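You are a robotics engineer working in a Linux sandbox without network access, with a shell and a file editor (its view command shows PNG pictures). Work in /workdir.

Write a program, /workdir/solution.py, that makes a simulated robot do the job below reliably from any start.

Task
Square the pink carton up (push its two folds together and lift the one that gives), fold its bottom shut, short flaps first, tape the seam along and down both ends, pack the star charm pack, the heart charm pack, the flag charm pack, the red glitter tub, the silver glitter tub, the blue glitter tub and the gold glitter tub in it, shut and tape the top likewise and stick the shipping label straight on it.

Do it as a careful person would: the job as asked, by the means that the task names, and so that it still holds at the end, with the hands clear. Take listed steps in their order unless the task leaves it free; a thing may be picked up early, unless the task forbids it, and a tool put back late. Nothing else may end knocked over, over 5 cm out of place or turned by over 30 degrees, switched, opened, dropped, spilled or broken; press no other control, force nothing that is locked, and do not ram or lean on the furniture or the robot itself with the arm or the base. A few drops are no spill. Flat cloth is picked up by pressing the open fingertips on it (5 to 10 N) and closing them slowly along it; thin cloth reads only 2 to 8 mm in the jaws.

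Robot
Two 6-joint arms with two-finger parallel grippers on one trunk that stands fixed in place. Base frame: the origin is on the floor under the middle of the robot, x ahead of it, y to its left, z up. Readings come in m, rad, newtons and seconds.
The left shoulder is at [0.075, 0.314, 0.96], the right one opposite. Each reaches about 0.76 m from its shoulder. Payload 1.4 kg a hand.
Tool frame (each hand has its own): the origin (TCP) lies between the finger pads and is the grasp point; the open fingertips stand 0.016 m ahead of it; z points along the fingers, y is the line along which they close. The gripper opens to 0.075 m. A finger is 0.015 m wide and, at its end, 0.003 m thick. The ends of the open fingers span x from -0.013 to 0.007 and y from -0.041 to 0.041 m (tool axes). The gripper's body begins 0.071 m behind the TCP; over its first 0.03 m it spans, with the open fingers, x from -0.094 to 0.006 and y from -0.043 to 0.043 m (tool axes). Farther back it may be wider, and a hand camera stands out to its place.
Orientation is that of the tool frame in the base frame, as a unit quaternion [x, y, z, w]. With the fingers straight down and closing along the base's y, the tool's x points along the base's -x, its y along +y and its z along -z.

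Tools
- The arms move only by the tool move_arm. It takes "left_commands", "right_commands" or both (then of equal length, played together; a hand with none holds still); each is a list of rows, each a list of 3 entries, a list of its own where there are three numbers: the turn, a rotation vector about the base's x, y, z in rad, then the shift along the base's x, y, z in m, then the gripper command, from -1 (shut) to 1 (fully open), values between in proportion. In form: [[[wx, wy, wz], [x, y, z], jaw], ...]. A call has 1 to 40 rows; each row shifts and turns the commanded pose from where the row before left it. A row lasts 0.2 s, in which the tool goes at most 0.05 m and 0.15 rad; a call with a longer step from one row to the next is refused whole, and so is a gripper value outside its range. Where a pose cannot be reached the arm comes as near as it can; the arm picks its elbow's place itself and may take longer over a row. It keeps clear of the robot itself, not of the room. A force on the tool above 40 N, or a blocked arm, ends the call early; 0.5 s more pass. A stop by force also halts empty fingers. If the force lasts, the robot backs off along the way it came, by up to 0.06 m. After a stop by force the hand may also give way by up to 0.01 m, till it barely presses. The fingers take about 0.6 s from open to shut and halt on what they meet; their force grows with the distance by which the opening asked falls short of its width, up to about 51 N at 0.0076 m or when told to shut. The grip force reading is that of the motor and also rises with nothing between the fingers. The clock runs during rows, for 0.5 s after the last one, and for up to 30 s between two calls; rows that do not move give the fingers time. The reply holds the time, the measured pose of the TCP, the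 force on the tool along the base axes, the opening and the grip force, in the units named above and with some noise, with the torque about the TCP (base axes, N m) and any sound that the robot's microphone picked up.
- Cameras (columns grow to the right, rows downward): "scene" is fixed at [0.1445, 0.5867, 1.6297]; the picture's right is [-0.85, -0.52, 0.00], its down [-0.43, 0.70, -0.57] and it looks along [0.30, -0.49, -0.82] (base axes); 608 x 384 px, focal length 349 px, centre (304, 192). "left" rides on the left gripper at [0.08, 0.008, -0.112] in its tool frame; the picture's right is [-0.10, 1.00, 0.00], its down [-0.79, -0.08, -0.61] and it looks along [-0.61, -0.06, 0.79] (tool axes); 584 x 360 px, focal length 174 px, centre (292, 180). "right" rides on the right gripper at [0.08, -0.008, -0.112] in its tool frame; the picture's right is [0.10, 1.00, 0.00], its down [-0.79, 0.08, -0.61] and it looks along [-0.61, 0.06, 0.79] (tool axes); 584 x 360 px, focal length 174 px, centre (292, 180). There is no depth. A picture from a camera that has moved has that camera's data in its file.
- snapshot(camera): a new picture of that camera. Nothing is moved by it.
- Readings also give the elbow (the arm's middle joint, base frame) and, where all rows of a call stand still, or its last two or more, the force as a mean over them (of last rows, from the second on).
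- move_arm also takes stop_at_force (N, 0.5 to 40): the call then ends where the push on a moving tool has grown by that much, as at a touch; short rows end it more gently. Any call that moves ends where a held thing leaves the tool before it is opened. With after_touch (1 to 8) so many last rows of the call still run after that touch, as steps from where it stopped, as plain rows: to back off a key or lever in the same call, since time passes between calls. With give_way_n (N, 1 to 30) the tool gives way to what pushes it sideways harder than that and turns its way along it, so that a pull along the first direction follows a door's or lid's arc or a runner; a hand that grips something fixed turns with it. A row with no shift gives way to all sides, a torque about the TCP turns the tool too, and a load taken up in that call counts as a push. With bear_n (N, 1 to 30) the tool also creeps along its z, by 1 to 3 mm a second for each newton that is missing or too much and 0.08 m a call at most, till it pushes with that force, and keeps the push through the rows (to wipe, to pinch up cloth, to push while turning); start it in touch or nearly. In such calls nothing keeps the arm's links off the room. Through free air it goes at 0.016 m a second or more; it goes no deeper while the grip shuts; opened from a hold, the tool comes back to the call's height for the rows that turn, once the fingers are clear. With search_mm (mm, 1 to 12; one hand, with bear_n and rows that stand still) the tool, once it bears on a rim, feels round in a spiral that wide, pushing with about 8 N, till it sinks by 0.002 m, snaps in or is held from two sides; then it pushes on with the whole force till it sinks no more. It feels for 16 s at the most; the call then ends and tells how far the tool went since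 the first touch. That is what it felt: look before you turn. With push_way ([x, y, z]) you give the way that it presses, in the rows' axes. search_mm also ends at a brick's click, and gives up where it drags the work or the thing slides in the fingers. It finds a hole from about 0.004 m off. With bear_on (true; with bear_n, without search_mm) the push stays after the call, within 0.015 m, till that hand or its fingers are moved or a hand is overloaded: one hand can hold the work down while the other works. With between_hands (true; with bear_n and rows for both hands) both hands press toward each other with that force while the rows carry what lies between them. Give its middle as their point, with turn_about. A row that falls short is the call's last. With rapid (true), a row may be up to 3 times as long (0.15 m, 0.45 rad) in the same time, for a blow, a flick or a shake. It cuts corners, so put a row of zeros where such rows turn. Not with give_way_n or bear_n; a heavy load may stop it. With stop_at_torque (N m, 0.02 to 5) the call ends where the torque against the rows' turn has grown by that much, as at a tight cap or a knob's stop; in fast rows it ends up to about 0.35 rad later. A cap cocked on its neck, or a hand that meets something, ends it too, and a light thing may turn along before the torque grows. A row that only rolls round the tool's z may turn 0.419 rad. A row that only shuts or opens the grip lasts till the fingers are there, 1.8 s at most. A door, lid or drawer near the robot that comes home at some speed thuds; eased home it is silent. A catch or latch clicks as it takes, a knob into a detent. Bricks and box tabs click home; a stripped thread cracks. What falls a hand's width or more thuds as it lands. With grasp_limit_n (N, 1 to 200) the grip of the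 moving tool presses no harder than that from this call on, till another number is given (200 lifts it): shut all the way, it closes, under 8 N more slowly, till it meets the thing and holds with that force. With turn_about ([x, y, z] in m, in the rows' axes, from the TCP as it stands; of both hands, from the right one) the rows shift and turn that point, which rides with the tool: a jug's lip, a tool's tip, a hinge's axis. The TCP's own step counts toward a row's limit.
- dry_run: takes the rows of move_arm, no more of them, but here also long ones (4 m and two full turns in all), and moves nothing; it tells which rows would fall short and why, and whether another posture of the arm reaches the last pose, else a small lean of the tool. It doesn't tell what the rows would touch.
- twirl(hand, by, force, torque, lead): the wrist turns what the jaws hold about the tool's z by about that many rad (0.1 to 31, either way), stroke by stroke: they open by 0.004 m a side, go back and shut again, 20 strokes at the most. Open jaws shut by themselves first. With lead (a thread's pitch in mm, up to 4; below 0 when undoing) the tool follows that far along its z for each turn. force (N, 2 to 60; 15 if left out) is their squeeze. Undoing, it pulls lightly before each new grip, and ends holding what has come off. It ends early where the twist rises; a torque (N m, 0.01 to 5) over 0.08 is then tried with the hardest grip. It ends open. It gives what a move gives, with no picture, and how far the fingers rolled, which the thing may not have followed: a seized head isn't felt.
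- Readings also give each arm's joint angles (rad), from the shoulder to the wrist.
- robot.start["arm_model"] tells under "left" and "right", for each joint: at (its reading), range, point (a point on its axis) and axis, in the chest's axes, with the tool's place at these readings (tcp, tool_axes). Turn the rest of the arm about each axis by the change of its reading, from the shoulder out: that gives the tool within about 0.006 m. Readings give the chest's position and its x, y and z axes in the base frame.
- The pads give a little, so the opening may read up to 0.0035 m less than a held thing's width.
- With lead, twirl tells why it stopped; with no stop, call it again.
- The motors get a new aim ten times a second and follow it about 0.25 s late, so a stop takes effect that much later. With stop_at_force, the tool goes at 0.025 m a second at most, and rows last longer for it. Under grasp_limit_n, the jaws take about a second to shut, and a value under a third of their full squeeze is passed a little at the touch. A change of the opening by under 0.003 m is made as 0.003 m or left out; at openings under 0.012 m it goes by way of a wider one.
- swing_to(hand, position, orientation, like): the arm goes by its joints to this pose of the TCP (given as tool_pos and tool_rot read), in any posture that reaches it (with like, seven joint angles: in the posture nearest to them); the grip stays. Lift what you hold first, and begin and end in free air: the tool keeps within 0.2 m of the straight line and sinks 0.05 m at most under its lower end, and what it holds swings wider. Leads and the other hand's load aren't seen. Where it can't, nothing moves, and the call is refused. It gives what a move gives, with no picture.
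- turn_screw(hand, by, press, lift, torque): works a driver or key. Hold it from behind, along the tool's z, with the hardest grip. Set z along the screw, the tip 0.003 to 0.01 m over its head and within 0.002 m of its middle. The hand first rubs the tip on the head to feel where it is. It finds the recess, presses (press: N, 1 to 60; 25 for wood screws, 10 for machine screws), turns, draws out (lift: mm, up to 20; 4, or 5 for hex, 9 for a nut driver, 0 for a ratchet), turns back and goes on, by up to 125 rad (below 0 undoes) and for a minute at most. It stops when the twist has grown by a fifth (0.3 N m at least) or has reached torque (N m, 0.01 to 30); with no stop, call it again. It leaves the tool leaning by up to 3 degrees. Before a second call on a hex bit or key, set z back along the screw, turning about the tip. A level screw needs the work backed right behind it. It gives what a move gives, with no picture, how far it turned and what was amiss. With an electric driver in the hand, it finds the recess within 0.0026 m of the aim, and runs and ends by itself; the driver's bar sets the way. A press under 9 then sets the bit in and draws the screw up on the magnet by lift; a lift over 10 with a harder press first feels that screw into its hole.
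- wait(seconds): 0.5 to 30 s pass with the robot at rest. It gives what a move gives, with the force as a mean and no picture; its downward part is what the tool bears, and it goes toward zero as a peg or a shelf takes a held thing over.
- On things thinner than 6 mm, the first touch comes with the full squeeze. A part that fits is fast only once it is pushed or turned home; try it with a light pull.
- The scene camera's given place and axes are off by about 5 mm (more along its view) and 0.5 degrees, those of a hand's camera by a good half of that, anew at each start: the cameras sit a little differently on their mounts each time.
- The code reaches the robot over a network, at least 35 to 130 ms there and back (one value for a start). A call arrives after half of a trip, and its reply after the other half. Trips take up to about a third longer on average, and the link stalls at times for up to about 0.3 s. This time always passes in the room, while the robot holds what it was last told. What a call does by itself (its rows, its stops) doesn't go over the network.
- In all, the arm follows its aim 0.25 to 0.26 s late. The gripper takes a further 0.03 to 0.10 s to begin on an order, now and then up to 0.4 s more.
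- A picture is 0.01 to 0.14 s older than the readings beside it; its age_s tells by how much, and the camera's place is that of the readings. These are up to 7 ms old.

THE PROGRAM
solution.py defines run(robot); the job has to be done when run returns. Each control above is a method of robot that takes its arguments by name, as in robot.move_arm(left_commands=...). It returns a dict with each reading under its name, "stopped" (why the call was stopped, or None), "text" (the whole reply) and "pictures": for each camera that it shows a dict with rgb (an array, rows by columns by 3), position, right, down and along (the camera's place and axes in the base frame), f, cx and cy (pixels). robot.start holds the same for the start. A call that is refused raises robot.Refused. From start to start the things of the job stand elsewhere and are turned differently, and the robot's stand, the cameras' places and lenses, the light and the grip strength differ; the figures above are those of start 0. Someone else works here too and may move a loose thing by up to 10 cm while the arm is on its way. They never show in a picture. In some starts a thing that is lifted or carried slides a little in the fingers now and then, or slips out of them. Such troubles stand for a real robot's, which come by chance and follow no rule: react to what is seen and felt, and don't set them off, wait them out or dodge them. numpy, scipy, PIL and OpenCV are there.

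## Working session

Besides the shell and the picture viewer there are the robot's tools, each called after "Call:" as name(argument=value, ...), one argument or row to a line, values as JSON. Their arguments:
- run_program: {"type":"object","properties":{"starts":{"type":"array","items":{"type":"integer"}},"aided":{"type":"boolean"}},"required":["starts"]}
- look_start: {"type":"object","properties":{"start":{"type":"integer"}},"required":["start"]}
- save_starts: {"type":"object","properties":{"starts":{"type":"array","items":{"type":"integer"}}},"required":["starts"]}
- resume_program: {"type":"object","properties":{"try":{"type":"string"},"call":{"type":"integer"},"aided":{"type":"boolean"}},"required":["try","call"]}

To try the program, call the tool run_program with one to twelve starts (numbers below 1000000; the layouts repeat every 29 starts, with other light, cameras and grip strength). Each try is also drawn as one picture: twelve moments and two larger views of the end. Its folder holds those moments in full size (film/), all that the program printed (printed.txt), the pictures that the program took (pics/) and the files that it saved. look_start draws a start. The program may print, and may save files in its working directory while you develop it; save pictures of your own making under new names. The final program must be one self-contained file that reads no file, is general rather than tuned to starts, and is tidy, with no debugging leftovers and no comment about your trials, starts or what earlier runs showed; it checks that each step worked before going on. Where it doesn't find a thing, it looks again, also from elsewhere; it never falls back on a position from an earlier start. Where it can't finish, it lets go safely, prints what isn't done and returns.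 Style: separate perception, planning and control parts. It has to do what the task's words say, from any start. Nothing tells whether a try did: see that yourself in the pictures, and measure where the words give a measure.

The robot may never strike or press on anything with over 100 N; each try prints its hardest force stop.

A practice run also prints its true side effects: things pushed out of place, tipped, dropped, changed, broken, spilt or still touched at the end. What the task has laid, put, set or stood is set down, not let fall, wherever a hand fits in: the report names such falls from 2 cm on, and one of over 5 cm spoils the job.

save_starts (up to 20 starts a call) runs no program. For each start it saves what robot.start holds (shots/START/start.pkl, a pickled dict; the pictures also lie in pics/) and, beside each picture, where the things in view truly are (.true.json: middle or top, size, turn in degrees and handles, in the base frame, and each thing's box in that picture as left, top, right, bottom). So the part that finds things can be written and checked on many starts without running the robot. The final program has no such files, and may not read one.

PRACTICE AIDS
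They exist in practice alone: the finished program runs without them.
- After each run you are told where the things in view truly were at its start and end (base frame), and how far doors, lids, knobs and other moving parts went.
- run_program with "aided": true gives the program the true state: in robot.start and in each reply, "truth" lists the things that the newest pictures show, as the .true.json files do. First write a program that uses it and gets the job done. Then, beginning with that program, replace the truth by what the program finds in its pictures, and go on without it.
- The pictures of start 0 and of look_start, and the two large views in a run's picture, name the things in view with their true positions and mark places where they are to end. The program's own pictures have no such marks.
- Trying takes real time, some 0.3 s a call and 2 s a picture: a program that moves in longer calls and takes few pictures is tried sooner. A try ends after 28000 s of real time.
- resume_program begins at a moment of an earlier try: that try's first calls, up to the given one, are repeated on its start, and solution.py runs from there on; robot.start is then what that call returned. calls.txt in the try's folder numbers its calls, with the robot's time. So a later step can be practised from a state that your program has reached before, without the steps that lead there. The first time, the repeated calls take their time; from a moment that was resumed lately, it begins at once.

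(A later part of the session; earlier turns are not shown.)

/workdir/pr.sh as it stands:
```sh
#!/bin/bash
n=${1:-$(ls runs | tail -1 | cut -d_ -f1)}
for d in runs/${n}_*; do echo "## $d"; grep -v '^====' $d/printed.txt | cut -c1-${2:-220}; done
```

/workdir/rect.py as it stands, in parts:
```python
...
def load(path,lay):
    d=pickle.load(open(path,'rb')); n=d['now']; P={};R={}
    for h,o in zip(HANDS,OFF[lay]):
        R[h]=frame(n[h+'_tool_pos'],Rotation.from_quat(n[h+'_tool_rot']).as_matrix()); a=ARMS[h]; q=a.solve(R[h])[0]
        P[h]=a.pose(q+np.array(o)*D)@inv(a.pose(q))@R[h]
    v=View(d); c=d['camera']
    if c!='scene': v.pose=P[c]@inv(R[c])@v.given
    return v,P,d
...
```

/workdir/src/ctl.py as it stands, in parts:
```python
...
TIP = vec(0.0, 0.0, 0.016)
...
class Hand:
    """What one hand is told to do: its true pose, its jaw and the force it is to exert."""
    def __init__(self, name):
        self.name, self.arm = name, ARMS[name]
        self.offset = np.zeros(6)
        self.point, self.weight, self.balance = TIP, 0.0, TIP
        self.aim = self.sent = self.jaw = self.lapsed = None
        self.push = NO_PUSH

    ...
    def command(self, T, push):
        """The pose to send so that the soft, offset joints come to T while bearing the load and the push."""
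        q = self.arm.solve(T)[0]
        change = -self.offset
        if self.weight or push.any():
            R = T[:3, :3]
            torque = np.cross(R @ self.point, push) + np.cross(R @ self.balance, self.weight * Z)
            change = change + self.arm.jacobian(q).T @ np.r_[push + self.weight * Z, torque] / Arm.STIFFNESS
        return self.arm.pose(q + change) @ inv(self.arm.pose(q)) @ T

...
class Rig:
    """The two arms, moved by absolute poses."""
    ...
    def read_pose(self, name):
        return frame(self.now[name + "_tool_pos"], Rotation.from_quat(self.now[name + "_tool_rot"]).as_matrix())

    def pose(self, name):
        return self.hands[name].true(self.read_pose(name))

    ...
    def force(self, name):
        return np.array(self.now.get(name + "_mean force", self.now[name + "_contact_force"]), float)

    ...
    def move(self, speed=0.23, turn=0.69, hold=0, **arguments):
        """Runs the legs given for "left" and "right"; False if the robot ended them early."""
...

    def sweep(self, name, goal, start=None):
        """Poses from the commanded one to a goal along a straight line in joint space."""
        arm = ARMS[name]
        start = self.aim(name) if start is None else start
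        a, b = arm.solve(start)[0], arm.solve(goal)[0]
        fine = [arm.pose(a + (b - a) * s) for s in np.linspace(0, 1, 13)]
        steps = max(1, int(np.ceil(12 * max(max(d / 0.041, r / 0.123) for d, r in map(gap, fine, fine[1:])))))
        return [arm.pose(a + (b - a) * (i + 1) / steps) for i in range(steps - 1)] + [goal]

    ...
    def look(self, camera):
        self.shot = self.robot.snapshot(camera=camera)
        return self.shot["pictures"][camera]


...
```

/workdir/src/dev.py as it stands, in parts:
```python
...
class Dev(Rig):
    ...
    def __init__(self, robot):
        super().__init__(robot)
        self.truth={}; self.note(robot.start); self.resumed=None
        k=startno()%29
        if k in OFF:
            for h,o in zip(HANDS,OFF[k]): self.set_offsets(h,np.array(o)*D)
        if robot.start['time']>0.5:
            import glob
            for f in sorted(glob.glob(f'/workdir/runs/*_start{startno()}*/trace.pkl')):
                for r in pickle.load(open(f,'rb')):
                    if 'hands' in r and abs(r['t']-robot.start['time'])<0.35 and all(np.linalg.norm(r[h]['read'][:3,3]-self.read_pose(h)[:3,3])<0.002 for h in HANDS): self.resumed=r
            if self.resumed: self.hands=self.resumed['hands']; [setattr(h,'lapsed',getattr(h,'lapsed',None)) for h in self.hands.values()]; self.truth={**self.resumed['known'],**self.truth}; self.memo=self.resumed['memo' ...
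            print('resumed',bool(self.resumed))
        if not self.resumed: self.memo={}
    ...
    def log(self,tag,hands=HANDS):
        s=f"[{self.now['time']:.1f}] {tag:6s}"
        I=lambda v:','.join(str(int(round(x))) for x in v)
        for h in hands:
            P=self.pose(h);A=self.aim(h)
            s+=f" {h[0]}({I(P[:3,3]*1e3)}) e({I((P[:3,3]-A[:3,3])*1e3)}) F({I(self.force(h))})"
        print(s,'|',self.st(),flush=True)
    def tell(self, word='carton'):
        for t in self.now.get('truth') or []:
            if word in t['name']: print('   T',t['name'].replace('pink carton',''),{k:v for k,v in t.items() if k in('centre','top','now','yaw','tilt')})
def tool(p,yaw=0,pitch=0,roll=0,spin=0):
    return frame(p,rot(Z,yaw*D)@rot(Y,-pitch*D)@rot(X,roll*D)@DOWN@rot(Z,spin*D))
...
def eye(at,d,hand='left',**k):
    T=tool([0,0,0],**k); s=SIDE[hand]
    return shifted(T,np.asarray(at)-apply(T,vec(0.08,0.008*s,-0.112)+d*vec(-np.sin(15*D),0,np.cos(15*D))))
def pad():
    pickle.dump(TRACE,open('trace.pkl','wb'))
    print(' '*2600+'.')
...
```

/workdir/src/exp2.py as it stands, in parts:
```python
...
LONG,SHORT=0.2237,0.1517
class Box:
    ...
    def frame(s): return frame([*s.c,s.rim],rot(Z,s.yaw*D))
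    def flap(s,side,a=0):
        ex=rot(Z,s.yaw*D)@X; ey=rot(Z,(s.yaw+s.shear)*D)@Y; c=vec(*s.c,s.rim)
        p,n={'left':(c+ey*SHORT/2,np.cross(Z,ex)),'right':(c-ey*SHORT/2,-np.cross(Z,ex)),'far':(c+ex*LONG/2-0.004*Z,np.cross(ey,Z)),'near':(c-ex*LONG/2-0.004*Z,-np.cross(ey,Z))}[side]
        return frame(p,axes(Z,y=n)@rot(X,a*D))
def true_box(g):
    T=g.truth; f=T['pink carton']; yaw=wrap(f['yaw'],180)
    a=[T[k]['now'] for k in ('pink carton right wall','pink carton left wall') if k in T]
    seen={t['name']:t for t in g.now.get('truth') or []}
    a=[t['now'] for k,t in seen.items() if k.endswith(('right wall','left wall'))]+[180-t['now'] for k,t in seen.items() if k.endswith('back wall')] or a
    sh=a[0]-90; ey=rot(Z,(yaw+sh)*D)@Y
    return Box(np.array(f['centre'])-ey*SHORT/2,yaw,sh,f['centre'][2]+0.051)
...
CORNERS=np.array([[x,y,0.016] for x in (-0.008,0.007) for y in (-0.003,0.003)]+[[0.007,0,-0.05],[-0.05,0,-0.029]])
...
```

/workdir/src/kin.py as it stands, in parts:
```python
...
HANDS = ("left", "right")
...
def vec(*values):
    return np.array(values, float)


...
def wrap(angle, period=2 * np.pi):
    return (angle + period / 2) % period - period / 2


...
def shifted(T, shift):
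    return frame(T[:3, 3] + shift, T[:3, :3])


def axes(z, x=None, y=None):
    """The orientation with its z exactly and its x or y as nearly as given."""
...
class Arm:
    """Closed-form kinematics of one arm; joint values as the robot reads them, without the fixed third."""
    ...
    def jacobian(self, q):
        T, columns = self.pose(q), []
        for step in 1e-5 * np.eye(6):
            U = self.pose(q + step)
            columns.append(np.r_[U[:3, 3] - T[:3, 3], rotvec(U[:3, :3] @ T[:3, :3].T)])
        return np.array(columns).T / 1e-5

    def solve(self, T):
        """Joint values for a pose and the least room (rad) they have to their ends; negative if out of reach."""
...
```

```bash
cd /workdir; grep -n "47.6 s" runs/019_start6/calls.txt
cat >> src/exp2.py <<'E'
def ramp_pose(b,side,a,R,ell,t=0,out=0,width=0.075):
    F=b.flap(side,a); u,w=F[:3,2],F[:3,1]; n=b.flap(side)[:3,1]; e=F[:3,0]*np.sign(F[0,0])
    E=F[:3,3]+width*u+0.002*w+t*e
    r=R@vec(-np.sin(43*D),0,-np.cos(43*D))
    if r@w<0: r=r/np.linalg.norm(r-(r@e)*e); c=E-ell*r
    else: c=E-ell*u
    c=c+max(0,-0.015*(R[:,0]@w))*w+out*w
    return frame(c,R)@frame([0.008,0,-0.016])
def ramp_fold(g,b,side,top,pitch=12,lean=0,t=0.01,a0=0,hand='right'):
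    n=b.flap(side)[:3,1]; e=np.cross(n,Z); e*=np.sign(e[0])
    R=axes(-Z+e*np.tan(pitch*D)-n*np.tan(lean*D),x=n)
    P=lambda a,out=0: ramp_pose(b,side,a,R,np.interp(a,[0,45,90,140],[0.010,0.024,0.028,0.028]),t,out)
    A=shifted(P(a0),0.012*Z+0.008*n)
    g.move(**{hand:[-1]+g.sweep(hand,shifted(A,0.03*Z))+[A]}); g.log('ready',[hand])
    f=lambda a: -Z*np.interp(a,[0,10,60,140],[3,6,4,4])
    an=[a for a in (0,10,20,30,45,60,75,90,105,120) if a0<=a<top]+[top]
    for lo,hi in ((-1,30),(30,60),(60,90),(90,200)):
        seg=[a for a in an if lo<a<=hi]
        if seg: g.move(**{hand:[(P(a),f(a)) for a in seg]},speed=0.05); g.look('left'); g.log(f'{side}{seg[-1]:.0f}',[hand])
    g.move(**{hand:[P(top-25,0.002),P(top-55,0.006),shifted(P(top-55,0.006),0.07*Z)]},speed=0.12); g.look('left'); g.log('back',[hand])
E
cat > solution.py <<'E'
import sys; sys.path.insert(0,'/workdir/src')
from exp2 import *
def run(robot):
    g=Dev(robot); g.move(left=eye([0.42,-0.23,0.9],0.42,yaw=-62,pitch=62)); g.look('left')
    b=Box([0.423,-0.232],-90,-7)
    ramp_fold(g,b,'far',135)
    if 'fake' not in os.getcwd():
        f=g.truth['pink carton']; print(f['centre'],f['yaw']); b=true_box(g); b.yaw=wrap(b.yaw+90,180)-90
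        b.c=(np.array(f['centre'])-rot(Z,(b.yaw+b.shear)*D)@Y*SHORT/2)[:2]; print(vars(b))
    g.move(right=frame([0.42,-0.23,1.03],tool([0,0,0],pitch=25)[:3,:3]))
    ramp_fold(g,b,'near',135)
    g.look('scene'); g.log('end'); pad()
E
timeout 60 python3 fk.py 019_start6 47.6
```

```text
32:32 47.6 s move_arm
33:33 47.6 s snapshot
resumed True time 77 2 warnings
   UNREACHABLE right [ 0.438 -0.096  1.04 ] [0.47 0.35 1.2  1.38 1.74 2.15] -0.09 [69.4] ready  r(434,-9
   UNREACHABLE right [ 0.435 -0.102  1.002] [0.46 0.31 1.41 1.22 1.74 2.14] -0.08 [71.6] near30 r(425,-1
```

```bash
cd /workdir; sed -i 's/    R=axes(-Z+e\*np.tan(pitch\*D)-n\*np.tan(lean\*D),x=n)/    R=axes(-Z+e*np.tan(pitch*D)-n*np.tan(lean*D),x=n-0.25*e*(n[1]>0))/' src/exp2.py; timeout 60 python3 fk.py 019_start6 47.6
```

```text
resumed True time 77 0 warnings
```

Call:
resume_program(
  try="019_start6",
  call=32,
  aided=true,
)

```text
start 6: the program ran to its end; ended at 78 s after 26 calls; force stops 0; side effects: none; picture: runs/020_start6/film.png
truly, at the start (base frame, m): pink carton middle [0.425, -0.185, 0.742], turned -90.0 degrees; star charm pack middle [0.478, 0.131, 0.753], turned -69.0 degrees; pink carton inside top [0.38, -0.185, 0.818], turned -90.0 degrees; heart charm pack middle [0.355, 0.06, 0.753], turned -59.0 degrees; flag charm pack middle [0.457, -0.022, 0.753], turned -179.0 degrees; red glitter tub middle [0.265, -0.044, 0.758], turned -135.0 degrees; silver glitter tub middle [0.473, 0.048, 0.758], turned -3.0 degrees; blue glitter tub middle [0.278, 0.086, 0.758], turned 88.0 degrees; gold glitter tub middle [0.552, 0.169, 0.758], turned 70.0 degrees; shipping label middle [0.573, 0.07, 0.815], turned -90.0 degrees; pink carton left bottom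 flap middle [0.34, -0.15, 0.748], turned to 0.0 degrees (shut 90.0, open 0.0); pink carton front bottom flap middle [0.336, -0.185, 0.742], turned to 0.0 degrees (shut 90.0, open 0.0); pink carton left wall middle [0.425, -0.15, 0.748], turned to 2.0 degrees (shut 90.0, open 0.0); pink carton back bottom flap middle [0.336, -0.335, 0.751], turned to 0.0 degrees (shut 90.0, open 0.0); pink carton left top flap middle [0.51, -0.15, 0.748], turned to 0.0 degrees (shut 90.0, open 0.0); pink carton back wall middle [0.425, -0.335, 0.751], turned to 178.0 degrees (shut 90.0, open 0.0)
truly, at the end (base frame, m): pink carton middle [0.521, -0.23, 0.866], turned 93.0 degrees; star charm pack middle [0.478, 0.131, 0.753], turned -69.0 degrees; pink carton inside top [0.444, -0.234, 0.911], turned 93.0 degrees; heart charm pack middle [0.355, 0.06, 0.753], turned -59.0 degrees; flag charm pack middle [0.457, -0.022, 0.753], turned -179.0 degrees; red glitter tub middle [0.265, -0.044, 0.758], turned -135.0 degrees; silver glitter tub middle [0.473, 0.048, 0.758], turned -3.0 degrees; gold glitter tub middle [0.552, 0.169, 0.758], turned 70.0 degrees; shipping label middle [0.573, 0.07, 0.815], turned -90.0 degrees; pink carton right bottom flap middle [0.438, -0.13, 0.946], turned to 30.6 degrees (shut 90.0, open 0.0); pink carton right wall middle [0.44, -0.111, 0.866], turned to 81.3 degrees (shut 90.0, open 0.0); pink carton back bottom flap middle [0.359, -0.215, 0.954], turned to -14.0 degrees (shut 90.0, open 0.0); pink carton front bottom flap middle [0.522, -0.23, 0.955], turned to -1.5 degrees (shut 90.0, open 0.0); pink carton back wall middle [0.368, -0.214, 0.866], turned to 98.7 degrees (shut 90.0, open 0.0); pink carton right top flap middle [0.44, -0.111, 0.781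], turned to 0.0 degrees (shut 90.0, open 0.0); pink carton left bottom flap middle [0.451, -0.318, 0.947], turned to 25.9 degrees (shut 90.0, open 0.0)
truly, parts that move: pink carton left bottom flap turns from 90 (shut) to 0 (open) degrees: 0 at the start, 0 to 56.5 on the way, 25.9 at the end; pink carton front bottom flap turns from 90 (shut) to 0 (open) degrees: 0 at the start, -1.7 to 1.1 on the way, -1.5 at the end; pink carton left wall turns from 90 (shut) to 0 (open) degrees: 2 at the start, 2 to 93.5 on the way, 81.3 at the end; pink carton back bottom flap turns from 90 (shut) to 0 (open) degrees: 0 at the start, -43.1 to 0 on the way, -14 at the end; pink carton left top flap turns from 90 (shut) to 0 (open) degrees: 0 at the start, 0 to 0 on the way, 0 at the end; pink carton back wall turns from 90 (shut) to 0 (open) degrees: 178 at the start, 86.5 to 178 on the way, 98.7 at the end; pink carton right wall turns from 90 (shut) to 0 (open) degrees: 93.5 at the start, 72.5 to 93.5 on the way, 81.3 at the end; pink carton right bottom flap turns from 90 (shut) to 0 (open) degrees: -0 at the start, -0 to 63.2 on the way, 30.6 at the end
                                                                                                                                                                                                                                                                                                                                                                                                                                                                                                                                                                                                                                                                                                                                                                                                                                                                                                                                                                                                                                                                                                                                                                                                                                                                             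                                                                                                                                                                                                                                                                                                                                                                                                                                                                                                                                                                                                                                                                                                                                                                                                                                                                                                                                                                                                                                                                                                                                                                                                                                                                                                                     .
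```

```bash
cd /workdir; ./pr.sh 020 260 | grep -v '^ *\.*$'; cd runs/020_start6; ls pics/*.png | tr '\n' ' '
```

```text
## runs/020_start6
resumed True
[55.3] ready  r(422,-367,1002) e(-7,3,-7) F(4,0,1) | C[0.497, -0.241, 0.866] y90 t90 bbf=-14 btf=-1 bw=97 fbf=1 lbf=1 lw=83 rw=83
[57.6] far30  r(432,-330,977) e(-3,0,-4) F(0,-1,8) | C[0.5, -0.241, 0.866] y90 t90 bbf=-14 btf=-2 bw=97 fbf=-1 lbf=30 lw=83 rw=83
[59.0] far60  r(430,-310,953) e(-3,1,-2) F(-2,-2,7) | C[0.5, -0.22, 0.866] y91 t90 bbf=-14 btf=-1 bw=95 fbf=-2 lbf=44 lw=85 rw=85
[60.5] far90  r(429,-309,932) e(-5,-3,1) F(-1,-2,11) | C[0.501, -0.198, 0.866] y92 t90 bbf=-14 btf=-1 bw=95 fbf=-2 lbf=50 lw=85 rw=85
[61.8] far135 r(448,-316,917) e(15,-6,13) F(-4,0,27) | C[0.526, -0.201, 0.865] y91 t89 bbf=-14 btf=-10 bw=93 fbf=-2 lbf=56 lw=87 rw=87
[63.5] back   r(438,-305,1010) e(4,2,-5) F(0,-1,-2) | C[0.518, -0.175, 0.866] y91 t90 bbf=-14 btf=-1 bw=95 fbf=-2 lbf=26 lw=85 rw=85
[0.518, -0.175, 0.866] 91.0
{'c': array([ 0.4424, -0.1692]), 'yaw': -89.0, 'shear': -5.400000000000006, 'rim': 0.917}
UNREACHABLE right [ 0.452 -0.031  1.041] [0.58 0.65 0.73 1.56 1.75 1.97] -0.02
[69.7] ready  r(439,-31,1000) e(-8,2,-8) F(6,4,2) | C[0.518, -0.175, 0.866] y91 t90 bbf=-14 btf=-1 bw=95 fbf=-2 lbf=26 lw=85 rw=85
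[72.0] near30 r(441,-70,975) e(-3,3,-5) F(4,2,7) | C[0.519, -0.175, 0.866] y91 t90 bbf=-14 btf=-2 bw=95 fbf=-2 lbf=26 rbf=32 rw=85
[73.4] near60 r(439,-90,947) e(-4,2,-8) F(3,3,5) | C[0.516, -0.207, 0.866] y92 t90 bbf=-14 btf=-1 bw=96 fbf=-2 lbf=26 rbf=40 rw=84
[74.9] near90 r(441,-92,929) e(-1,4,-2) F(0,3,11) | C[0.515, -0.223, 0.866] y92 t90 bbf=-14 btf=-1 bw=99 fbf=-2 lbf=26 rbf=48 rw=81
[76.2] near135 r(455,-73,919) e(12,19,15) F(-4,1,21) | C[0.533, -0.204, 0.877] y92 t88 bbf=-14 btf=-8 bw=99 fbf=-2 lbf=26 rbf=63 rw=81
[77.9] back   r(446,-90,1013) e(3,6,-2) F(-4,-3,-2) | C[0.521, -0.23, 0.866] y93 t90 bbf=-14 bw=99 fbf=-2 lbf=26 lw=81 rbf=31 rw=81
[77.9] end    l(285,6,1012) e(0,-1,0) F(0,1,1) r(446,-90,1013) e(3,6,-2) F(-4,-3,-2) | C[0.521, -0.23, 0.866] y93 t90 bbf=-14 bw=99 fbf=-2 rbf=31 rw=81
pics/045_left.png pics/049_left.png pics/051_left.png pics/054_left.png pics/056_left.png pics/058_left.png pics/064_left.png pics/066_left.png pics/068_left.png pics/070_left.png pics/073_left.png pics/074_scene.png 
```

```bash
cd /workdir; tail -3 runs/020_start6/calls.txt
python3 - <<'E'
s=open('/workdir/src/exp2.py').read()
old=s[s.index("def ramp_fold"):]
new='''def ramp_fold(g,b,side,top,pitch=14,t=0.01,a0=0,hand='right',lean=20):
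    n=b.flap(side)[:3,1]; e=np.cross(n,Z); e*=np.sign(e[0])
    R=lambda a: axes(-Z+e*np.tan(pitch*D)+n*np.tan(np.interp(a,[70,115],[lean,0])*D),x=n-0.25*e*(n[1]>0))
    P=lambda a,out=0: ramp_pose(b,side,a,R(a),np.interp(a,[0,63,90,140],[0.012,0.026,0.028,0.018]),t,out)
    A=shifted(P(a0),0.012*Z+0.004*n)
    g.move(**{hand:[-1]+g.sweep(hand,shifted(A,0.015*Z))+[A]}); g.log('ready',[hand])
    f=lambda a: -Z*np.interp(a,[0,10,60,140],[3,5,4,4])
    an=[a for a in (0,10,20,30,45,60,75,90,105,120) if a0<=a<top]+[top]
    for lo,hi in ((-1,60),(60,90),(90,120),(120,200)):
        seg=[a for a in an if lo<a<=hi]
        if seg: g.move(**{hand:[(P(a),f(a)) for a in seg]},speed=0.05); g.look('left'); g.log(f'{side}{seg[-1]:.0f}',[hand])
    g.move(**{hand:[P(top-25,0.002),P(top-55,0.006),shifted(P(top-55,0.006),0.07*Z)]},speed=0.12); g.look('left'); g.log('back',[hand])
def box_near(g,yaw):
    b=true_box(g); f=g.truth['pink carton']; b.yaw=wrap(f['yaw']+180-yaw)+yaw
    b.c=(np.array(f['centre'])-rot(Z,(b.yaw+b.shear)*D)@Y*SHORT/2)[:2]; return b
'''
open('/workdir/src/exp2.py','w').write(s.replace(old,new))
E
cat > solution.py <<'E'
import sys; sys.path.insert(0,'/workdir/src')
from exp2 import *
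def run(robot):
    g=Dev(robot); g.look('left'); b=box_near(g,-90); print(vars(b))
    ramp_fold(g,b,'near',135,a0=30,pitch=20,t=0)
    b=box_near(g,-90)
    g.move(right=frame([0.42,-0.23,1.03],tool([0,0,0],pitch=25)[:3,:3]))
    ramp_fold(g,b,'far',135,a0=20,pitch=20,t=0)
    g.look('scene'); g.log('end'); pad()
E
timeout 60 python3 fk.py 020_start6 77.9
```

```text
56 77.9 s move_arm
57 77.9 s snapshot
58 78.0 s snapshot
resumed True time 101 0 warnings
```

Call:
resume_program(
  try="020_start6",
  call=56,
  aided=true,
)

```text
start 6: the program ran to its end; ended at 102 s after 25 calls; force stops 0; side effects: none; picture: runs/021_start6/film.png
truly, at the start (base frame, m): pink carton middle [0.425, -0.185, 0.742], turned -90.0 degrees; star charm pack middle [0.478, 0.131, 0.753], turned -69.0 degrees; pink carton inside top [0.38, -0.185, 0.818], turned -90.0 degrees; heart charm pack middle [0.355, 0.06, 0.753], turned -59.0 degrees; flag charm pack middle [0.457, -0.022, 0.753], turned -179.0 degrees; red glitter tub middle [0.265, -0.044, 0.758], turned -135.0 degrees; silver glitter tub middle [0.473, 0.048, 0.758], turned -3.0 degrees; blue glitter tub middle [0.278, 0.086, 0.758], turned 88.0 degrees; gold glitter tub middle [0.552, 0.169, 0.758], turned 70.0 degrees; shipping label middle [0.573, 0.07, 0.815], turned -90.0 degrees; pink carton left bottom flap middle [0.34, -0.15, 0.748], turned to 0.0 degrees (shut 90.0, open 0.0); pink carton front bottom flap middle [0.336, -0.185, 0.742], turned to 0.0 degrees (shut 90.0, open 0.0); pink carton left wall middle [0.425, -0.15, 0.748], turned to 2.0 degrees (shut 90.0, open 0.0); pink carton back bottom flap middle [0.336, -0.335, 0.751], turned to 0.0 degrees (shut 90.0,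 open 0.0); pink carton left top flap middle [0.51, -0.15, 0.748], turned to 0.0 degrees (shut 90.0, open 0.0); pink carton back wall middle [0.425, -0.335, 0.751], turned to 178.0 degrees (shut 90.0, open 0.0)
truly, at the end (base frame, m): pink carton middle [0.532, -0.211, 0.866], turned 94.0 degrees; star charm pack middle [0.478, 0.131, 0.753], turned -69.0 degrees; pink carton inside top [0.455, -0.216, 0.911], turned 94.0 degrees; heart charm pack middle [0.355, 0.06, 0.753], turned -59.0 degrees; flag charm pack middle [0.457, -0.022, 0.753], turned -179.0 degrees; red glitter tub middle [0.265, -0.044, 0.758], turned -135.0 degrees; silver glitter tub middle [0.473, 0.048, 0.758], turned -3.0 degrees; blue glitter tub middle [0.278, 0.086, 0.758], turned 88.0 degrees; gold glitter tub middle [0.552, 0.169, 0.758], turned 70.0 degrees; shipping label middle [0.573, 0.07, 0.815], turned -90.0 degrees; pink carton left bottom flap middle [0.463, -0.3, 0.945], turned to 34.4 degrees (shut 90.0, open 0.0); pink carton left wall middle [0.462, -0.321, 0.866], turned to 84.7 degrees (shut 90.0, open 0.0); pink carton back bottom flap middle [0.369, -0.208, 0.954], turned to -14.7 degrees (shut 90.0, open 0.0); pink carton front bottom flap middle [0.533, -0.211, 0.955], turned to -1.5 degrees (shut 90.0, open 0.0); pink carton back wall middle [0.378, -0.208, 0.866], turned to 95.3 degrees (shut 90.0, open 0.0); pink carton right bottom flap middle [0.447, -0.119, 0.945], turned to 33.4 degrees (shut 90.0, open 0.0)
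truly, parts that move: pink carton left bottom flap turns from 90 (shut) to 0 (open) degrees: 0 at the start, 0 to 65.5 on the way, 34.4 at the end; pink carton front bottom flap turns from 90 (shut) to 0 (open) degrees: 0 at the start, -2.4 to 1.1 on the way, -1.5 at the end; pink carton left wall turns from 90 (shut) to 0 (open) degrees: 2 at the start, 2 to 87.1 on the way, 84.7 at the end; pink carton back bottom flap turns from 90 (shut) to 0 (open) degrees: 0 at the start, -14.7 to 0 on the way, -14.7 at the end; pink carton left top flap turns from 90 (shut) to 0 (open) degrees: 0 at the start, -0.4 to 0 on the way, -0.4 at the end; pink carton back wall turns from 90 (shut) to 0 (open) degrees: 178 at the start, 92.9 to 178 on the way, 95.3 at the end; pink carton right bottom flap turns from 90 (shut) to 0 (open) degrees: -0 at the start, -0 to 64.6 on the way, 33.4 at the end; pink carton right wall turns from 90 (shut) to 0 (open) degrees: 82.7 at the start, 80.8 to 84.7 on the way, 84.7 at the end
                                                                                                                                                                                                                                                                                                                                                                                                                                                                                                                                                                                                                                                                                                                                                                                                                                                                                                                                                                                                                                                                                                                                                                                                                                                                                                                                                                                                                              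                                                                                                                                                                                                                                                                                                                                                                                                                                                                                                                                                                                                                                                                                                                                                                                                                                                                                                                                                                                                                                                                                                                                                                    .
```

```bash
cd /workdir; ./pr.sh 021 260 | grep -v '^ *\.*$'; cd runs/021_start6; ls pics/*.png | tr '\n' ' '
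```

```text
## runs/021_start6
resumed True
{'c': array([ 0.4463, -0.2167]), 'yaw': -91.42474781641602, 'shear': -8.700000000000003, 'rim': 0.917}
[79.5] ready  r(435,-118,990) e(-4,-1,-8) F(3,2,0) | C[0.521, -0.23, 0.866] y93 t90 bbf=-14 bw=99 fbf=-2 lbf=26 rbf=31 rw=81
[81.3] near60 r(433,-139,951) e(-2,4,-4) F(2,2,5) | C[0.521, -0.231, 0.866] y93 t90 bbf=-14 bw=99 fbf=-2 lbf=26 rbf=62 rw=81
[82.8] near90 r(439,-125,940) e(5,20,9) F(-2,3,9) | C[0.521, -0.231, 0.866] y93 t90 bbf=-14 bw=99 fbf=-2 lbf=26 rbf=65 rw=81
[84.2] near120 r(452,-124,925) e(17,22,16) F(-3,0,15) | C[0.529, -0.252, 0.865] y92 t89 bbf=-15 btf=-6 bw=99 fbf=-2 ftf=13 rbf=58 rw=81
[85.2] near135 r(459,-123,917) e(24,21,20) F(-2,0,20) | C[0.538, -0.251, 0.863] y92 t89 bbf=-15 btf=-8 bw=99 fbf=-2 ftf=18 rbf=60 rw=81
[87.1] back   r(439,-142,1009) e(5,3,-6) F(0,1,-1) | C[0.52, -0.28, 0.866] y95 t90 bbf=-15 bw=97 fbf=-2 lbf=26 rbf=34 rw=83
[93.9] ready  r(438,-379,1002) e(-4,2,-3) F(0,0,2) | C[0.52, -0.28, 0.866] y95 t90 bbf=-15 bw=97 fbf=-2 lbf=26 lw=83 rbf=34 rw=83
[96.1] far60  r(445,-344,954) e(-3,1,-4) F(-1,-2,5) | C[0.525, -0.274, 0.866] y95 t90 bbf=-15 bw=94 fbf=-2 lbf=63 lw=86 rbf=34
[97.5] far90  r(443,-354,936) e(-1,-12,5) F(2,-2,9) | C[0.524, -0.253, 0.866] y95 t90 bbf=-15 bw=93 fbf=-2 lbf=66 lw=87 rbf=33
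[99.1] far120 r(458,-362,925) e(14,-21,16) F(-2,-3,18) | C[0.534, -0.248, 0.864] y95 t89 bbf=-15 btf=-8 bw=93 fbf=-2 ftf=14 lbf=64 lw=87
[100.2] far135 r(463,-362,918) e(19,-19,21) F(-3,-1,22) | C[0.542, -0.248, 0.863] y95 t89 bbf=-15 btf=-11 bw=93 fbf=-2 ftf=19 lbf=64 lw=87
[102.0] back   r(449,-339,1011) e(5,3,-4) F(0,0,-2) | C[0.532, -0.211, 0.866] y94 t90 bbf=-15 bw=95 fbf=-2 lbf=34 lw=85 rbf=33 rw=85
[102.0] end    l(285,6,1013) e(0,-1,0) F(1,0,1) r(449,-339,1011) e(5,3,-4) F(0,0,-2) | C[0.532, -0.211, 0.866] y94 t90 bbf=-15 bw=95 fbf=-2 lbf=34 lw=85 rbf=33
pics/075_left.png pics/078_left.png pics/080_left.png pics/083_left.png pics/085_left.png pics/087_left.png pics/093_left.png pics/095_left.png pics/097_left.png pics/099_left.png pics/102_left.png pics/103_scene.png 
```

```bash
cd /workdir
python3 - <<'E'
s=open('/workdir/src/ctl.py').read()
s=s.replace("        self.offset = np.zeros(6)\n","        self.offset, self.trim = np.zeros(6), np.zeros(6)\n")
s=s.replace("        change = -self.offset\n","        change = self.trim - self.offset\n")
s=s.replace('''    def sweep(self''','''    def correct(self, name, gain=0.8):
        """Leans the command against what the joints lag behind, up to a bounded effort."""
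        hand = self.hands[name]
        lag = hand.arm.solve(hand.aim)[0] - hand.arm.solve(self.pose(name))[0]
        hand.trim = np.clip(hand.trim + gain * lag, -Arm.EFFORT / Arm.STIFFNESS, Arm.EFFORT / Arm.STIFFNESS)

    def track(self, speed=0.08, **paths):
        """Follows paths leg by leg and corrects the lag after each, so that the soft arms hold them under load."""
        for legs in zip(*paths.values()):
            if not self.move(speed=speed, **dict(zip(paths, legs))):
                return False
            for name in paths:
                self.correct(name)
        return True

    def relax(self, *names):
        for name in names or HANDS:
            self.hands[name].trim = np.zeros(6)

    def sweep(self''')
open('/workdir/src/ctl.py','w').write(s)
s=open('/workdir/src/kin.py').read()
s=s.replace("    AHEAD =","    EFFORT = vec(7, 7, 7, 2.2, 1.8, 0.8)\n    AHEAD =")
open('/workdir/src/kin.py','w').write(s)
s=open('/workdir/src/dev.py').read()
s=s.replace("[setattr(h,'lapsed',getattr(h,'lapsed',None)) for h in self.hands.values()];","[h.__dict__.update({**Hand(n).__dict__,**h.__dict__}) for n,h in self.hands.items()];")
s=s.replace('''F({I(self.force(h))})"''','''F({I(self.force(h))})"
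            H=self.hands[h]; q=H.arm.solve(self.read_pose(h))[0]; tau=Arm.STIFFNESS*(H.arm.solve(H.sent)[0]-q)
            J=H.arm.jacobian(q); J=J[:3]+np.cross(J[3:].T,P[:3,:3]@H.point).T; w=1/vec(1,1.5,1,.3,.25,.2)
            s+=f" P({I(np.linalg.lstsq((J*w).T,tau*w,rcond=None)[0])})"''')
open('/workdir/src/dev.py','w').write(s)
s=open('/workdir/src/exp2.py').read()
old=s[s.index("def ramp_fold"):s.index("def box_near")]
new='''def ramp_fold(g,b,side,top,pitch=14,t=0.01,a0=0,hand='right',lean=20):
    n=b.flap(side)[:3,1]; e=np.cross(n,Z); e*=np.sign(e[0])
    R=lambda a: axes(-Z+e*np.tan(pitch*D)+n*np.tan(np.interp(a,[80,115],[lean,0])*D),x=n-0.25*e*(n[1]>0))
    P=lambda a,out=0: ramp_pose(b,side,a,R(a),np.interp(a,[0,63,90,140],[0.010,0.012,0.008,0.006]),t,out)
    A=shifted(P(a0),0.012*Z+0.004*n)
    g.move(**{hand:[-1]+g.sweep(hand,shifted(A,0.015*Z))+[A]}); g.log('ready',[hand]); g.correct(hand)
    an=[a for a in (15,30,45,60,70,80,90,100,110,120,128) if a0<=a<top]+[top]
    for a in an:
        g.track(**{hand:[P(a)]})
        if a in (60,80,100,120,top): g.look('left'); g.log(f'{side}{a:.0f}',[hand])
    g.relax(); g.move(**{hand:[P(top-25,0.002),P(top-55,0.006),shifted(P(top-55,0.006),0.06*Z)]},speed=0.12); g.look('left'); g.log('back',[hand])
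'''
open('/workdir/src/exp2.py','w').write(s.replace(old,new))
E
sed -i "s/g=Dev(robot); g.look('left'); b=box_near(g,-90); print(vars(b))/g=Dev(robot); g.move(right=shifted(g.aim('right'),0.005*Z)); g.look('left'); b=box_near(g,-90); print(vars(b))/" solution.py; python3 - <<'E'
import sys; sys.path.insert(0,'/workdir/src')
s=open('/workdir/src/exp2.py').read()
s=s.replace("b.yaw=wrap(f['yaw']+180-yaw)+yaw","b.yaw=wrap(f['yaw']+180-yaw,360)+yaw")
open('/workdir/src/exp2.py','w').write(s)
E
timeout 60 python3 fk.py 020_start6 77.9
```

```text
resumed True time 110 0 warnings
```

Call:
resume_program(
  try="020_start6",
  call=56,
  aided=true,
)

```text
start 6: the program ran to its end; ended at 114 s after 42 calls; force stops 2, the hardest at 48 N; side effects: none; picture: runs/022_start6/film.png
truly, at the start (base frame, m): pink carton middle [0.425, -0.185, 0.742], turned -90.0 degrees; star charm pack middle [0.478, 0.131, 0.753], turned -69.0 degrees; pink carton inside top [0.38, -0.185, 0.818], turned -90.0 degrees; heart charm pack middle [0.355, 0.06, 0.753], turned -59.0 degrees; flag charm pack middle [0.457, -0.022, 0.753], turned -179.0 degrees; red glitter tub middle [0.265, -0.044, 0.758], turned -135.0 degrees; silver glitter tub middle [0.473, 0.048, 0.758], turned -3.0 degrees; blue glitter tub middle [0.278, 0.086, 0.758], turned 88.0 degrees; gold glitter tub middle [0.552, 0.169, 0.758], turned 70.0 degrees; shipping label middle [0.573, 0.07, 0.815], turned -90.0 degrees; pink carton left bottom flap middle [0.34, -0.15, 0.748], turned to 0.0 degrees (shut 90.0, open 0.0); pink carton front bottom flap middle [0.336, -0.185, 0.742], turned to 0.0 degrees (shut 90.0, open 0.0); pink carton left wall middle [0.425, -0.15, 0.748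], turned to 2.0 degrees (shut 90.0, open 0.0); pink carton back bottom flap middle [0.336, -0.335, 0.751], turned to 0.0 degrees (shut 90.0, open 0.0); pink carton left top flap middle [0.51, -0.15, 0.748], turned to 0.0 degrees (shut 90.0, open 0.0); pink carton back wall middle [0.425, -0.335, 0.751], turned to 178.0 degrees (shut 90.0, open 0.0)
truly, at the end (base frame, m): pink carton middle [0.536, -0.149, 0.866], turned 87.0 degrees; star charm pack middle [0.478, 0.131, 0.753], turned -69.0 degrees; pink carton inside top [0.459, -0.145, 0.911], turned 87.0 degrees; heart charm pack middle [0.355, 0.06, 0.753], turned -59.0 degrees; flag charm pack middle [0.462, 0.001, 0.753], turned 172.0 degrees; red glitter tub middle [0.265, -0.044, 0.758], turned -135.0 degrees; silver glitter tub middle [0.473, 0.048, 0.758], turned -3.0 degrees; blue glitter tub middle [0.278, 0.086, 0.758], turned 88.0 degrees; gold glitter tub middle [0.552, 0.169, 0.758], turned 70.0 degrees; shipping label middle [0.573, 0.07, 0.815], turned -90.0 degrees; pink carton left bottom flap middle [0.457, -0.229, 0.944], turned to 34.7 degrees (shut 90.0, open 0.0); pink carton left wall middle [0.453, -0.25, 0.866], turned to 85.2 degrees (shut 90.0, open 0.0); pink carton back bottom flap middle [0.372, -0.128, 0.953], turned to -18.4 degrees (shut 90.0, open 0.0); pink carton front bottom flap middle [0.537, -0.149, 0.955], turned to -1.5 degrees (shut 90.0, open 0.0); pink carton back wall middle [0.383, -0.128, 0.866], turned to 94.8 degrees (shut 90.0, open 0.0); pink carton right bottom flap middle [0.461, -0.063, 0.925], turned to 72.1 degrees (shut 90.0, open 0.0)
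truly, parts that move: pink carton left bottom flap turns from 90 (shut) to 0 (open) degrees: 0 at the start, 0 to 66.9 on the way, 34.7 at the end; pink carton front bottom flap turns from 90 (shut) to 0 (open) degrees: 0 at the start, -1.5 to 0 on the way, -1.5 at the end; pink carton left wall turns from 90 (shut) to 0 (open) degrees: 2 at the start, 2 to 87.8 on the way, 85.2 at the end; pink carton back bottom flap turns from 90 (shut) to 0 (open) degrees: 0 at the start, -18.4 to 0 on the way, -18.4 at the end; pink carton left top flap turns from 90 (shut) to 0 (open) degrees: 0 at the start, 0 to 0.2 on the way, 0.2 at the end; pink carton back wall turns from 90 (shut) to 0 (open) degrees: 178 at the start, 92.1 to 178 on the way, 94.8 at the end; pink carton right bottom flap turns from 90 (shut) to 0 (open) degrees: 30.6 at the start, 30.6 to 129.7 on the way, 72.1 at the end; pink carton right wall turns from 90 (shut) to 0 (open) degrees: 81.3 at the start, 81.3 to 87.9 on the way, 85.2 at the end
                                                                                                                                                                                                                                                                                                                                                                                                                                                                                                                                                                                                                                                                                                                                                                                                                                                                                                                                                                                                                                                                                                                                                                                                                                                                                                                                                                                                                             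                                                                                                                                                                                                                                                                                                                                                                                                                                                                                                                                                                                                                                                                                                                                                                                                                                                                                                                                                                                                                                                                                                                                                                     .
```

```bash
cd /workdir; ./pr.sh 022 260 | grep -v '^ *\.*$'
```

```text
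## runs/022_start6
resumed True
{'c': array([ 0.4455, -0.2225]), 'yaw': -87.0, 'shear': -8.700000000000003, 'rim': 0.917}
[80.3] ready  r(426,-132,995) e(-4,-2,-7) F(5,1,0) P(-2,-3,8) | C[0.521, -0.23, 0.866] y93 t90 bbf=-14 bw=99 fbf=-2 lbf=26 rbf=31 rw=81
[83.1] near60 r(428,-159,966) e(1,2,4) F(1,2,4) P(-3,-6,7) | C[0.521, -0.235, 0.866] y93 t90 bbf=-14 bw=99 fbf=-2 lbf=26 rbf=57 rw=81
[84.7] near80 r(429,-166,947) e(4,6,5) F(-1,3,8) P(-2,-7,3) | C[0.518, -0.252, 0.866] y94 t90 bbf=-16 bw=99 fbf=-2 lbf=26 rbf=67 rw=81
[86.8] near100 r(435,-167,927) e(9,4,7) F(-2,2,9) P(-5,-9,2) | C[0.518, -0.254, 0.866] y92 t90 bbf=-18 bw=92 fbf=-1 lbf=26 rbf=99 rw=88
[88.6] near120 r(415,-181,894) e(-12,-15,-8) F(-3,-2,2) P(-5,-1,13) | C[0.512, -0.244, 0.866] y91 t90 bbf=-18 btf=1 bw=93 fbf=-1 rbf=127 rw=87
[90.4] near135 r(425,-161,888) e(-3,-1,0) F(-2,-1,4) P(-1,0,7) | C[0.519, -0.221, 0.866] y90 t90 bbf=-18 bw=92 fbf=-1 rbf=130 rw=88
[92.7] back   r(430,-172,1004) e(4,-1,-4) F(1,0,-2) P(-6,-5,12) | C[0.522, -0.218, 0.866] y89 t90 bbf=-18 bw=92 fbf=-1 lbf=23 lw=88 rbf=72 rw=88
[99.4] ready  r(437,-315,1005) e(-4,2,-3) F(-1,-2,2) P(2,-3,-2) | C[0.522, -0.218, 0.866] y89 t90 bbf=-18 bw=92 fbf=-1 lbf=23 lw=88 rbf=72
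[102.3] far60  r(444,-274,965) e(1,1,1) F(-2,0,5) P(4,-5,-8) | C[0.524, -0.218, 0.866] y91 t90 bbf=-18 bw=94 fbf=-1 lbf=58 lw=86 rbf=72
[104.0] far80  r(444,-267,946) e(2,-3,3) F(-1,-3,6) P(2,-2,-9) | C[0.525, -0.195, 0.866] y91 t90 bbf=-18 bw=93 fbf=-2 lbf=65 lw=87 rbf=72
[106.2] far100 r(450,-268,927) e(8,-4,8) F(0,-3,16) P(2,4,-13) | C[0.529, -0.161, 0.866] y92 t90 bbf=-18 bw=93 fbf=-2 ftf=9 lbf=64 lw=87 rbf=72
[108.0] far120 r(460,-272,915) e(18,-2,13) F(-4,-1,28) P(1,2,-21) | C[0.543, -0.16, 0.863] y92 t89 bbf=-18 bw=93 fbf=-2 ftf=19 lbf=58 lw=87 rbf=72
STOP stopped in row 2 (right hand): the force on the tool passed its limit at 48 N (the reading []
STOP stopped in row 6 (right hand): the force on the tool passed its limit at 45 N (the reading []
[110.9] far135 r(469,-285,925) e(0,0,0) F(-6,0,16) P(0,0,0) | C[0.545, -0.168, 0.869] y93 t89 bbf=-18 bw=93 fbf=-2 ftf=18 lbf=65 lw=87 rbf=72
[113.3] back   r(439,-260,995) e(-3,5,-14) F(1,0,-2) P(-4,6,17) | C[0.536, -0.149, 0.866] y87 t90 bbf=-18 bw=95 fbf=-2 lbf=35 lw=85 rbf=72 rw=85
[113.3] end    l(285,7,1013) e(0,0,0) F(0,0,0) P(0,0,0) r(439,-260,995) e(-3,5,-14) F(1,0,-2) P(-4,6,17) | C[0.536, -0.149, 0.866] y87 t90 bbf=-18 bw=95 fbf=-2 lbf=35 lw=85 rbf=72
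```

```bash
cd /workdir/runs/022_start6/pics; ls *left.png | tr '\n' ' '; python3 - <<'E'
from PIL import Image
import glob
fs=sorted(glob.glob('*left.png'))
sel=[fs[i] for i in (1,2,3,7,8,9)]
W=Image.new('RGB',(1350,900))
for i,f in enumerate(sel): W.paste(Image.open(f).crop((215,130,365,280)).rotate(180).resize((450,450),Image.LANCZOS),(450*(i%3),450*(i//3)))
W.save('/workdir/v/a.png')
E
```

```text
076_left.png 082_left.png 085_left.png 088_left.png 092_left.png 095_left.png 097_left.png 105_left.png 108_left.png 111_left.png 115_left.png 118_left.png 121_left.png 
```

View /workdir/v/a.png

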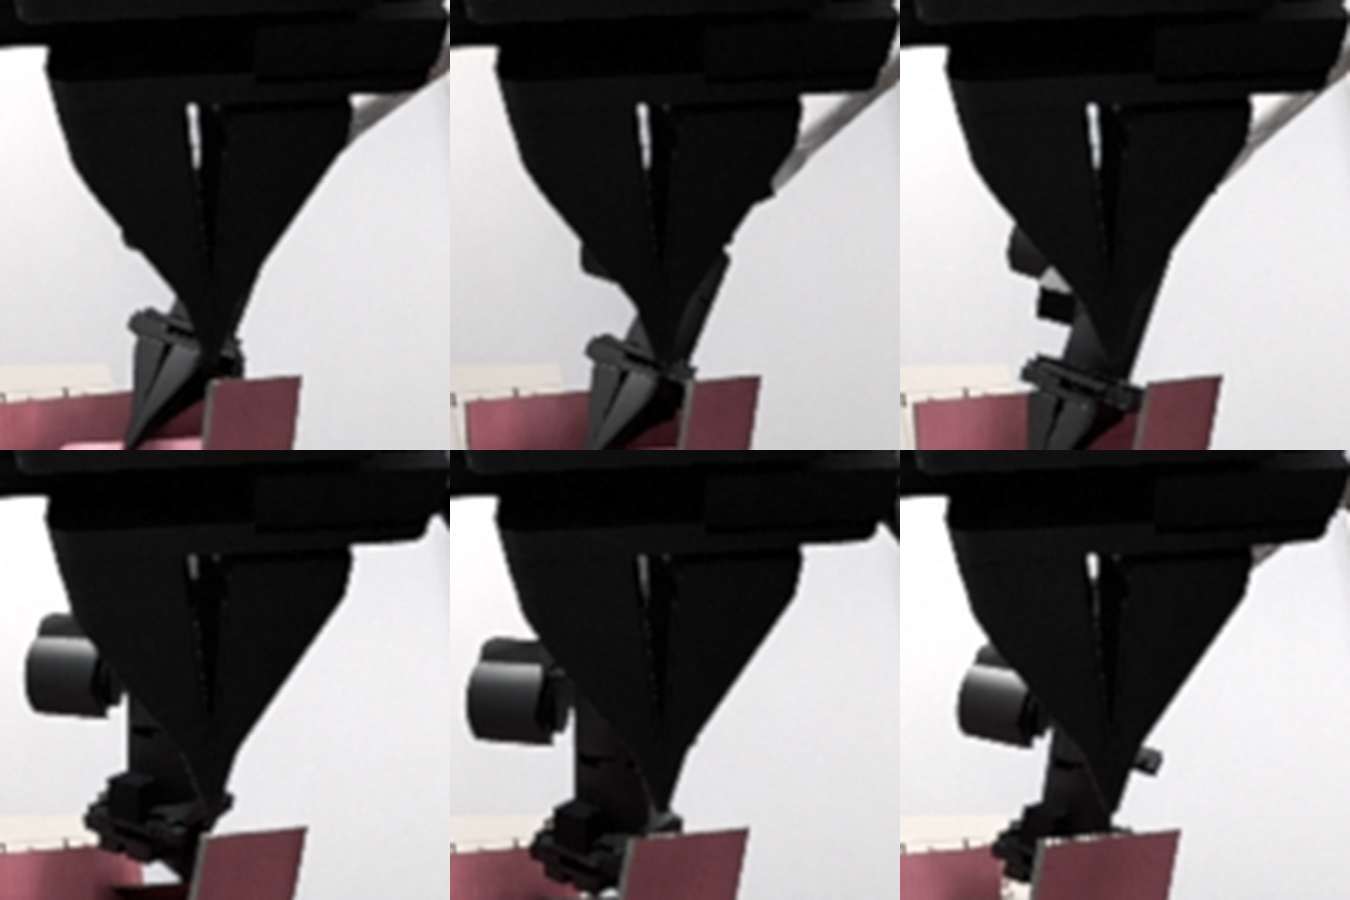

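```bash
cd /workdir/runs/022_start6/pics; python3 - <<'E'
from PIL import Image
import glob
fs=sorted(glob.glob('*left.png'))
sel=[fs[i] for i in (1,2,3,7,8,9)]
W=Image.new('RGB',(1260,760))
for i,f in enumerate(sel): W.paste(Image.open(f).crop((215,55,355,182)).rotate(180).resize((420,380),Image.LANCZOS).point(lambda v:255*(v/255)**0.6),(420*(i%3),380*(i//3)))
W.save('/workdir/v/a.png')
E
```

```text
(no output)
```

View /workdir/v/a.png

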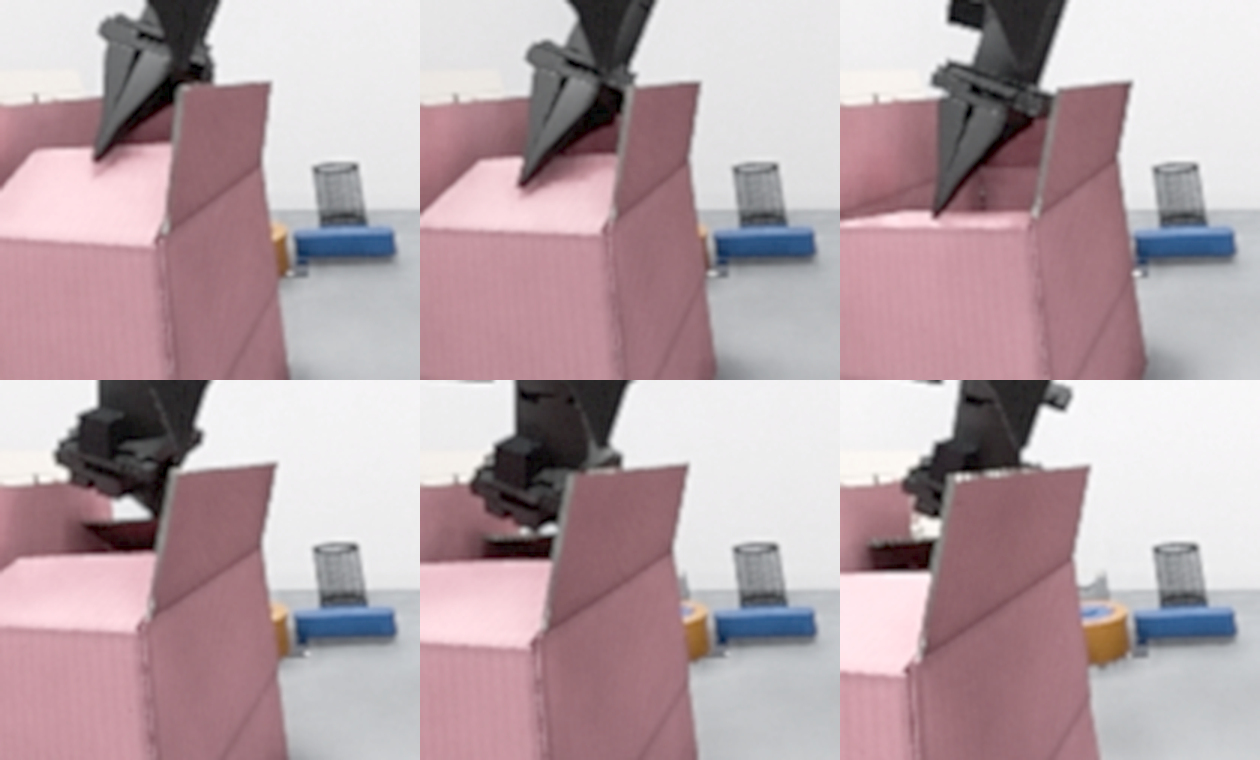

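```bash
cd /workdir; tail -3 runs/022_start6/calls.txt
cat >> src/exp2.py <<'E'
def press2(F,R,s,t,out=0.0):
    w=F[:3,1]; low=min(w@R@(c-TIP) for c in CORNERS[:4]); e=F[:3,0]*np.sign(F[0,0])
    return frame(F[:3,3]+s*F[:3,2]+t*e+(0.002+out-low)*w,R)@frame(-TIP)
def overbend(g,b,start,top=140,lean=(33,25),side=(28,12),t=(0.025,0.01),s=0.062):
    P={}
    for h,name,l,sd,tt in zip(HANDS,('near','far'),lean,side,t):
        n=b.flap(name)[:3,1]; e=np.cross(n,Z); e*=np.sign(e[0]); R=axes(-Z-n*np.tan(l*D)+e*np.tan(sd*D),x=n-0.3*e*(h=='left'))
        P[h]=lambda a,out=0,name=name,R=R,tt=tt: press2(b.flap(name,a),R,s,tt,out)
    g.move(**{h:[-1]+g.sweep(h,shifted(P[h](a0,0.015),0.025*Z))+[P[h](a0,0.012)] for h,a0 in zip(HANDS,start)}); g.log('ready')
    for h in HANDS: g.correct(h)
    for a in [a for a in (45,60,75,90,105,120,132) if min(start)<a<top]+[top]:
        g.track(**{h:[P[h](max(a,a0+5))] for h,a0 in zip(HANDS,start)})
        if a in (60,90,120,top): g.look('scene'); g.log(f'at{a}')
    g.relax(); g.move(**{h:[P[h](top-25,0.002),P[h](top-60,0.006),P[h](top-90,0.02)] for h in HANDS},speed=0.12); g.look('left'); g.look('right'); g.look('scene'); g.log('back')
E
cat > solution.py <<'E'
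import sys; sys.path.insert(0,'/workdir/src')
from exp2 import *
def run(robot):
    g=Dev(robot); g.look('left'); b=box_near(g,-90); print(vars(b))
    g.move(right=frame([0.42,-0.3,1.02],tool([0,0,0],pitch=25)[:3,:3]))
    overbend(g,b,(72,35),142)
    pad()
E
timeout 60 python3 fk.py 022_start6 113.3
```

```text
96 113.3 s move_arm
97 113.4 s snapshot
98 113.5 s snapshot
resumed True time 128 0 warnings
```

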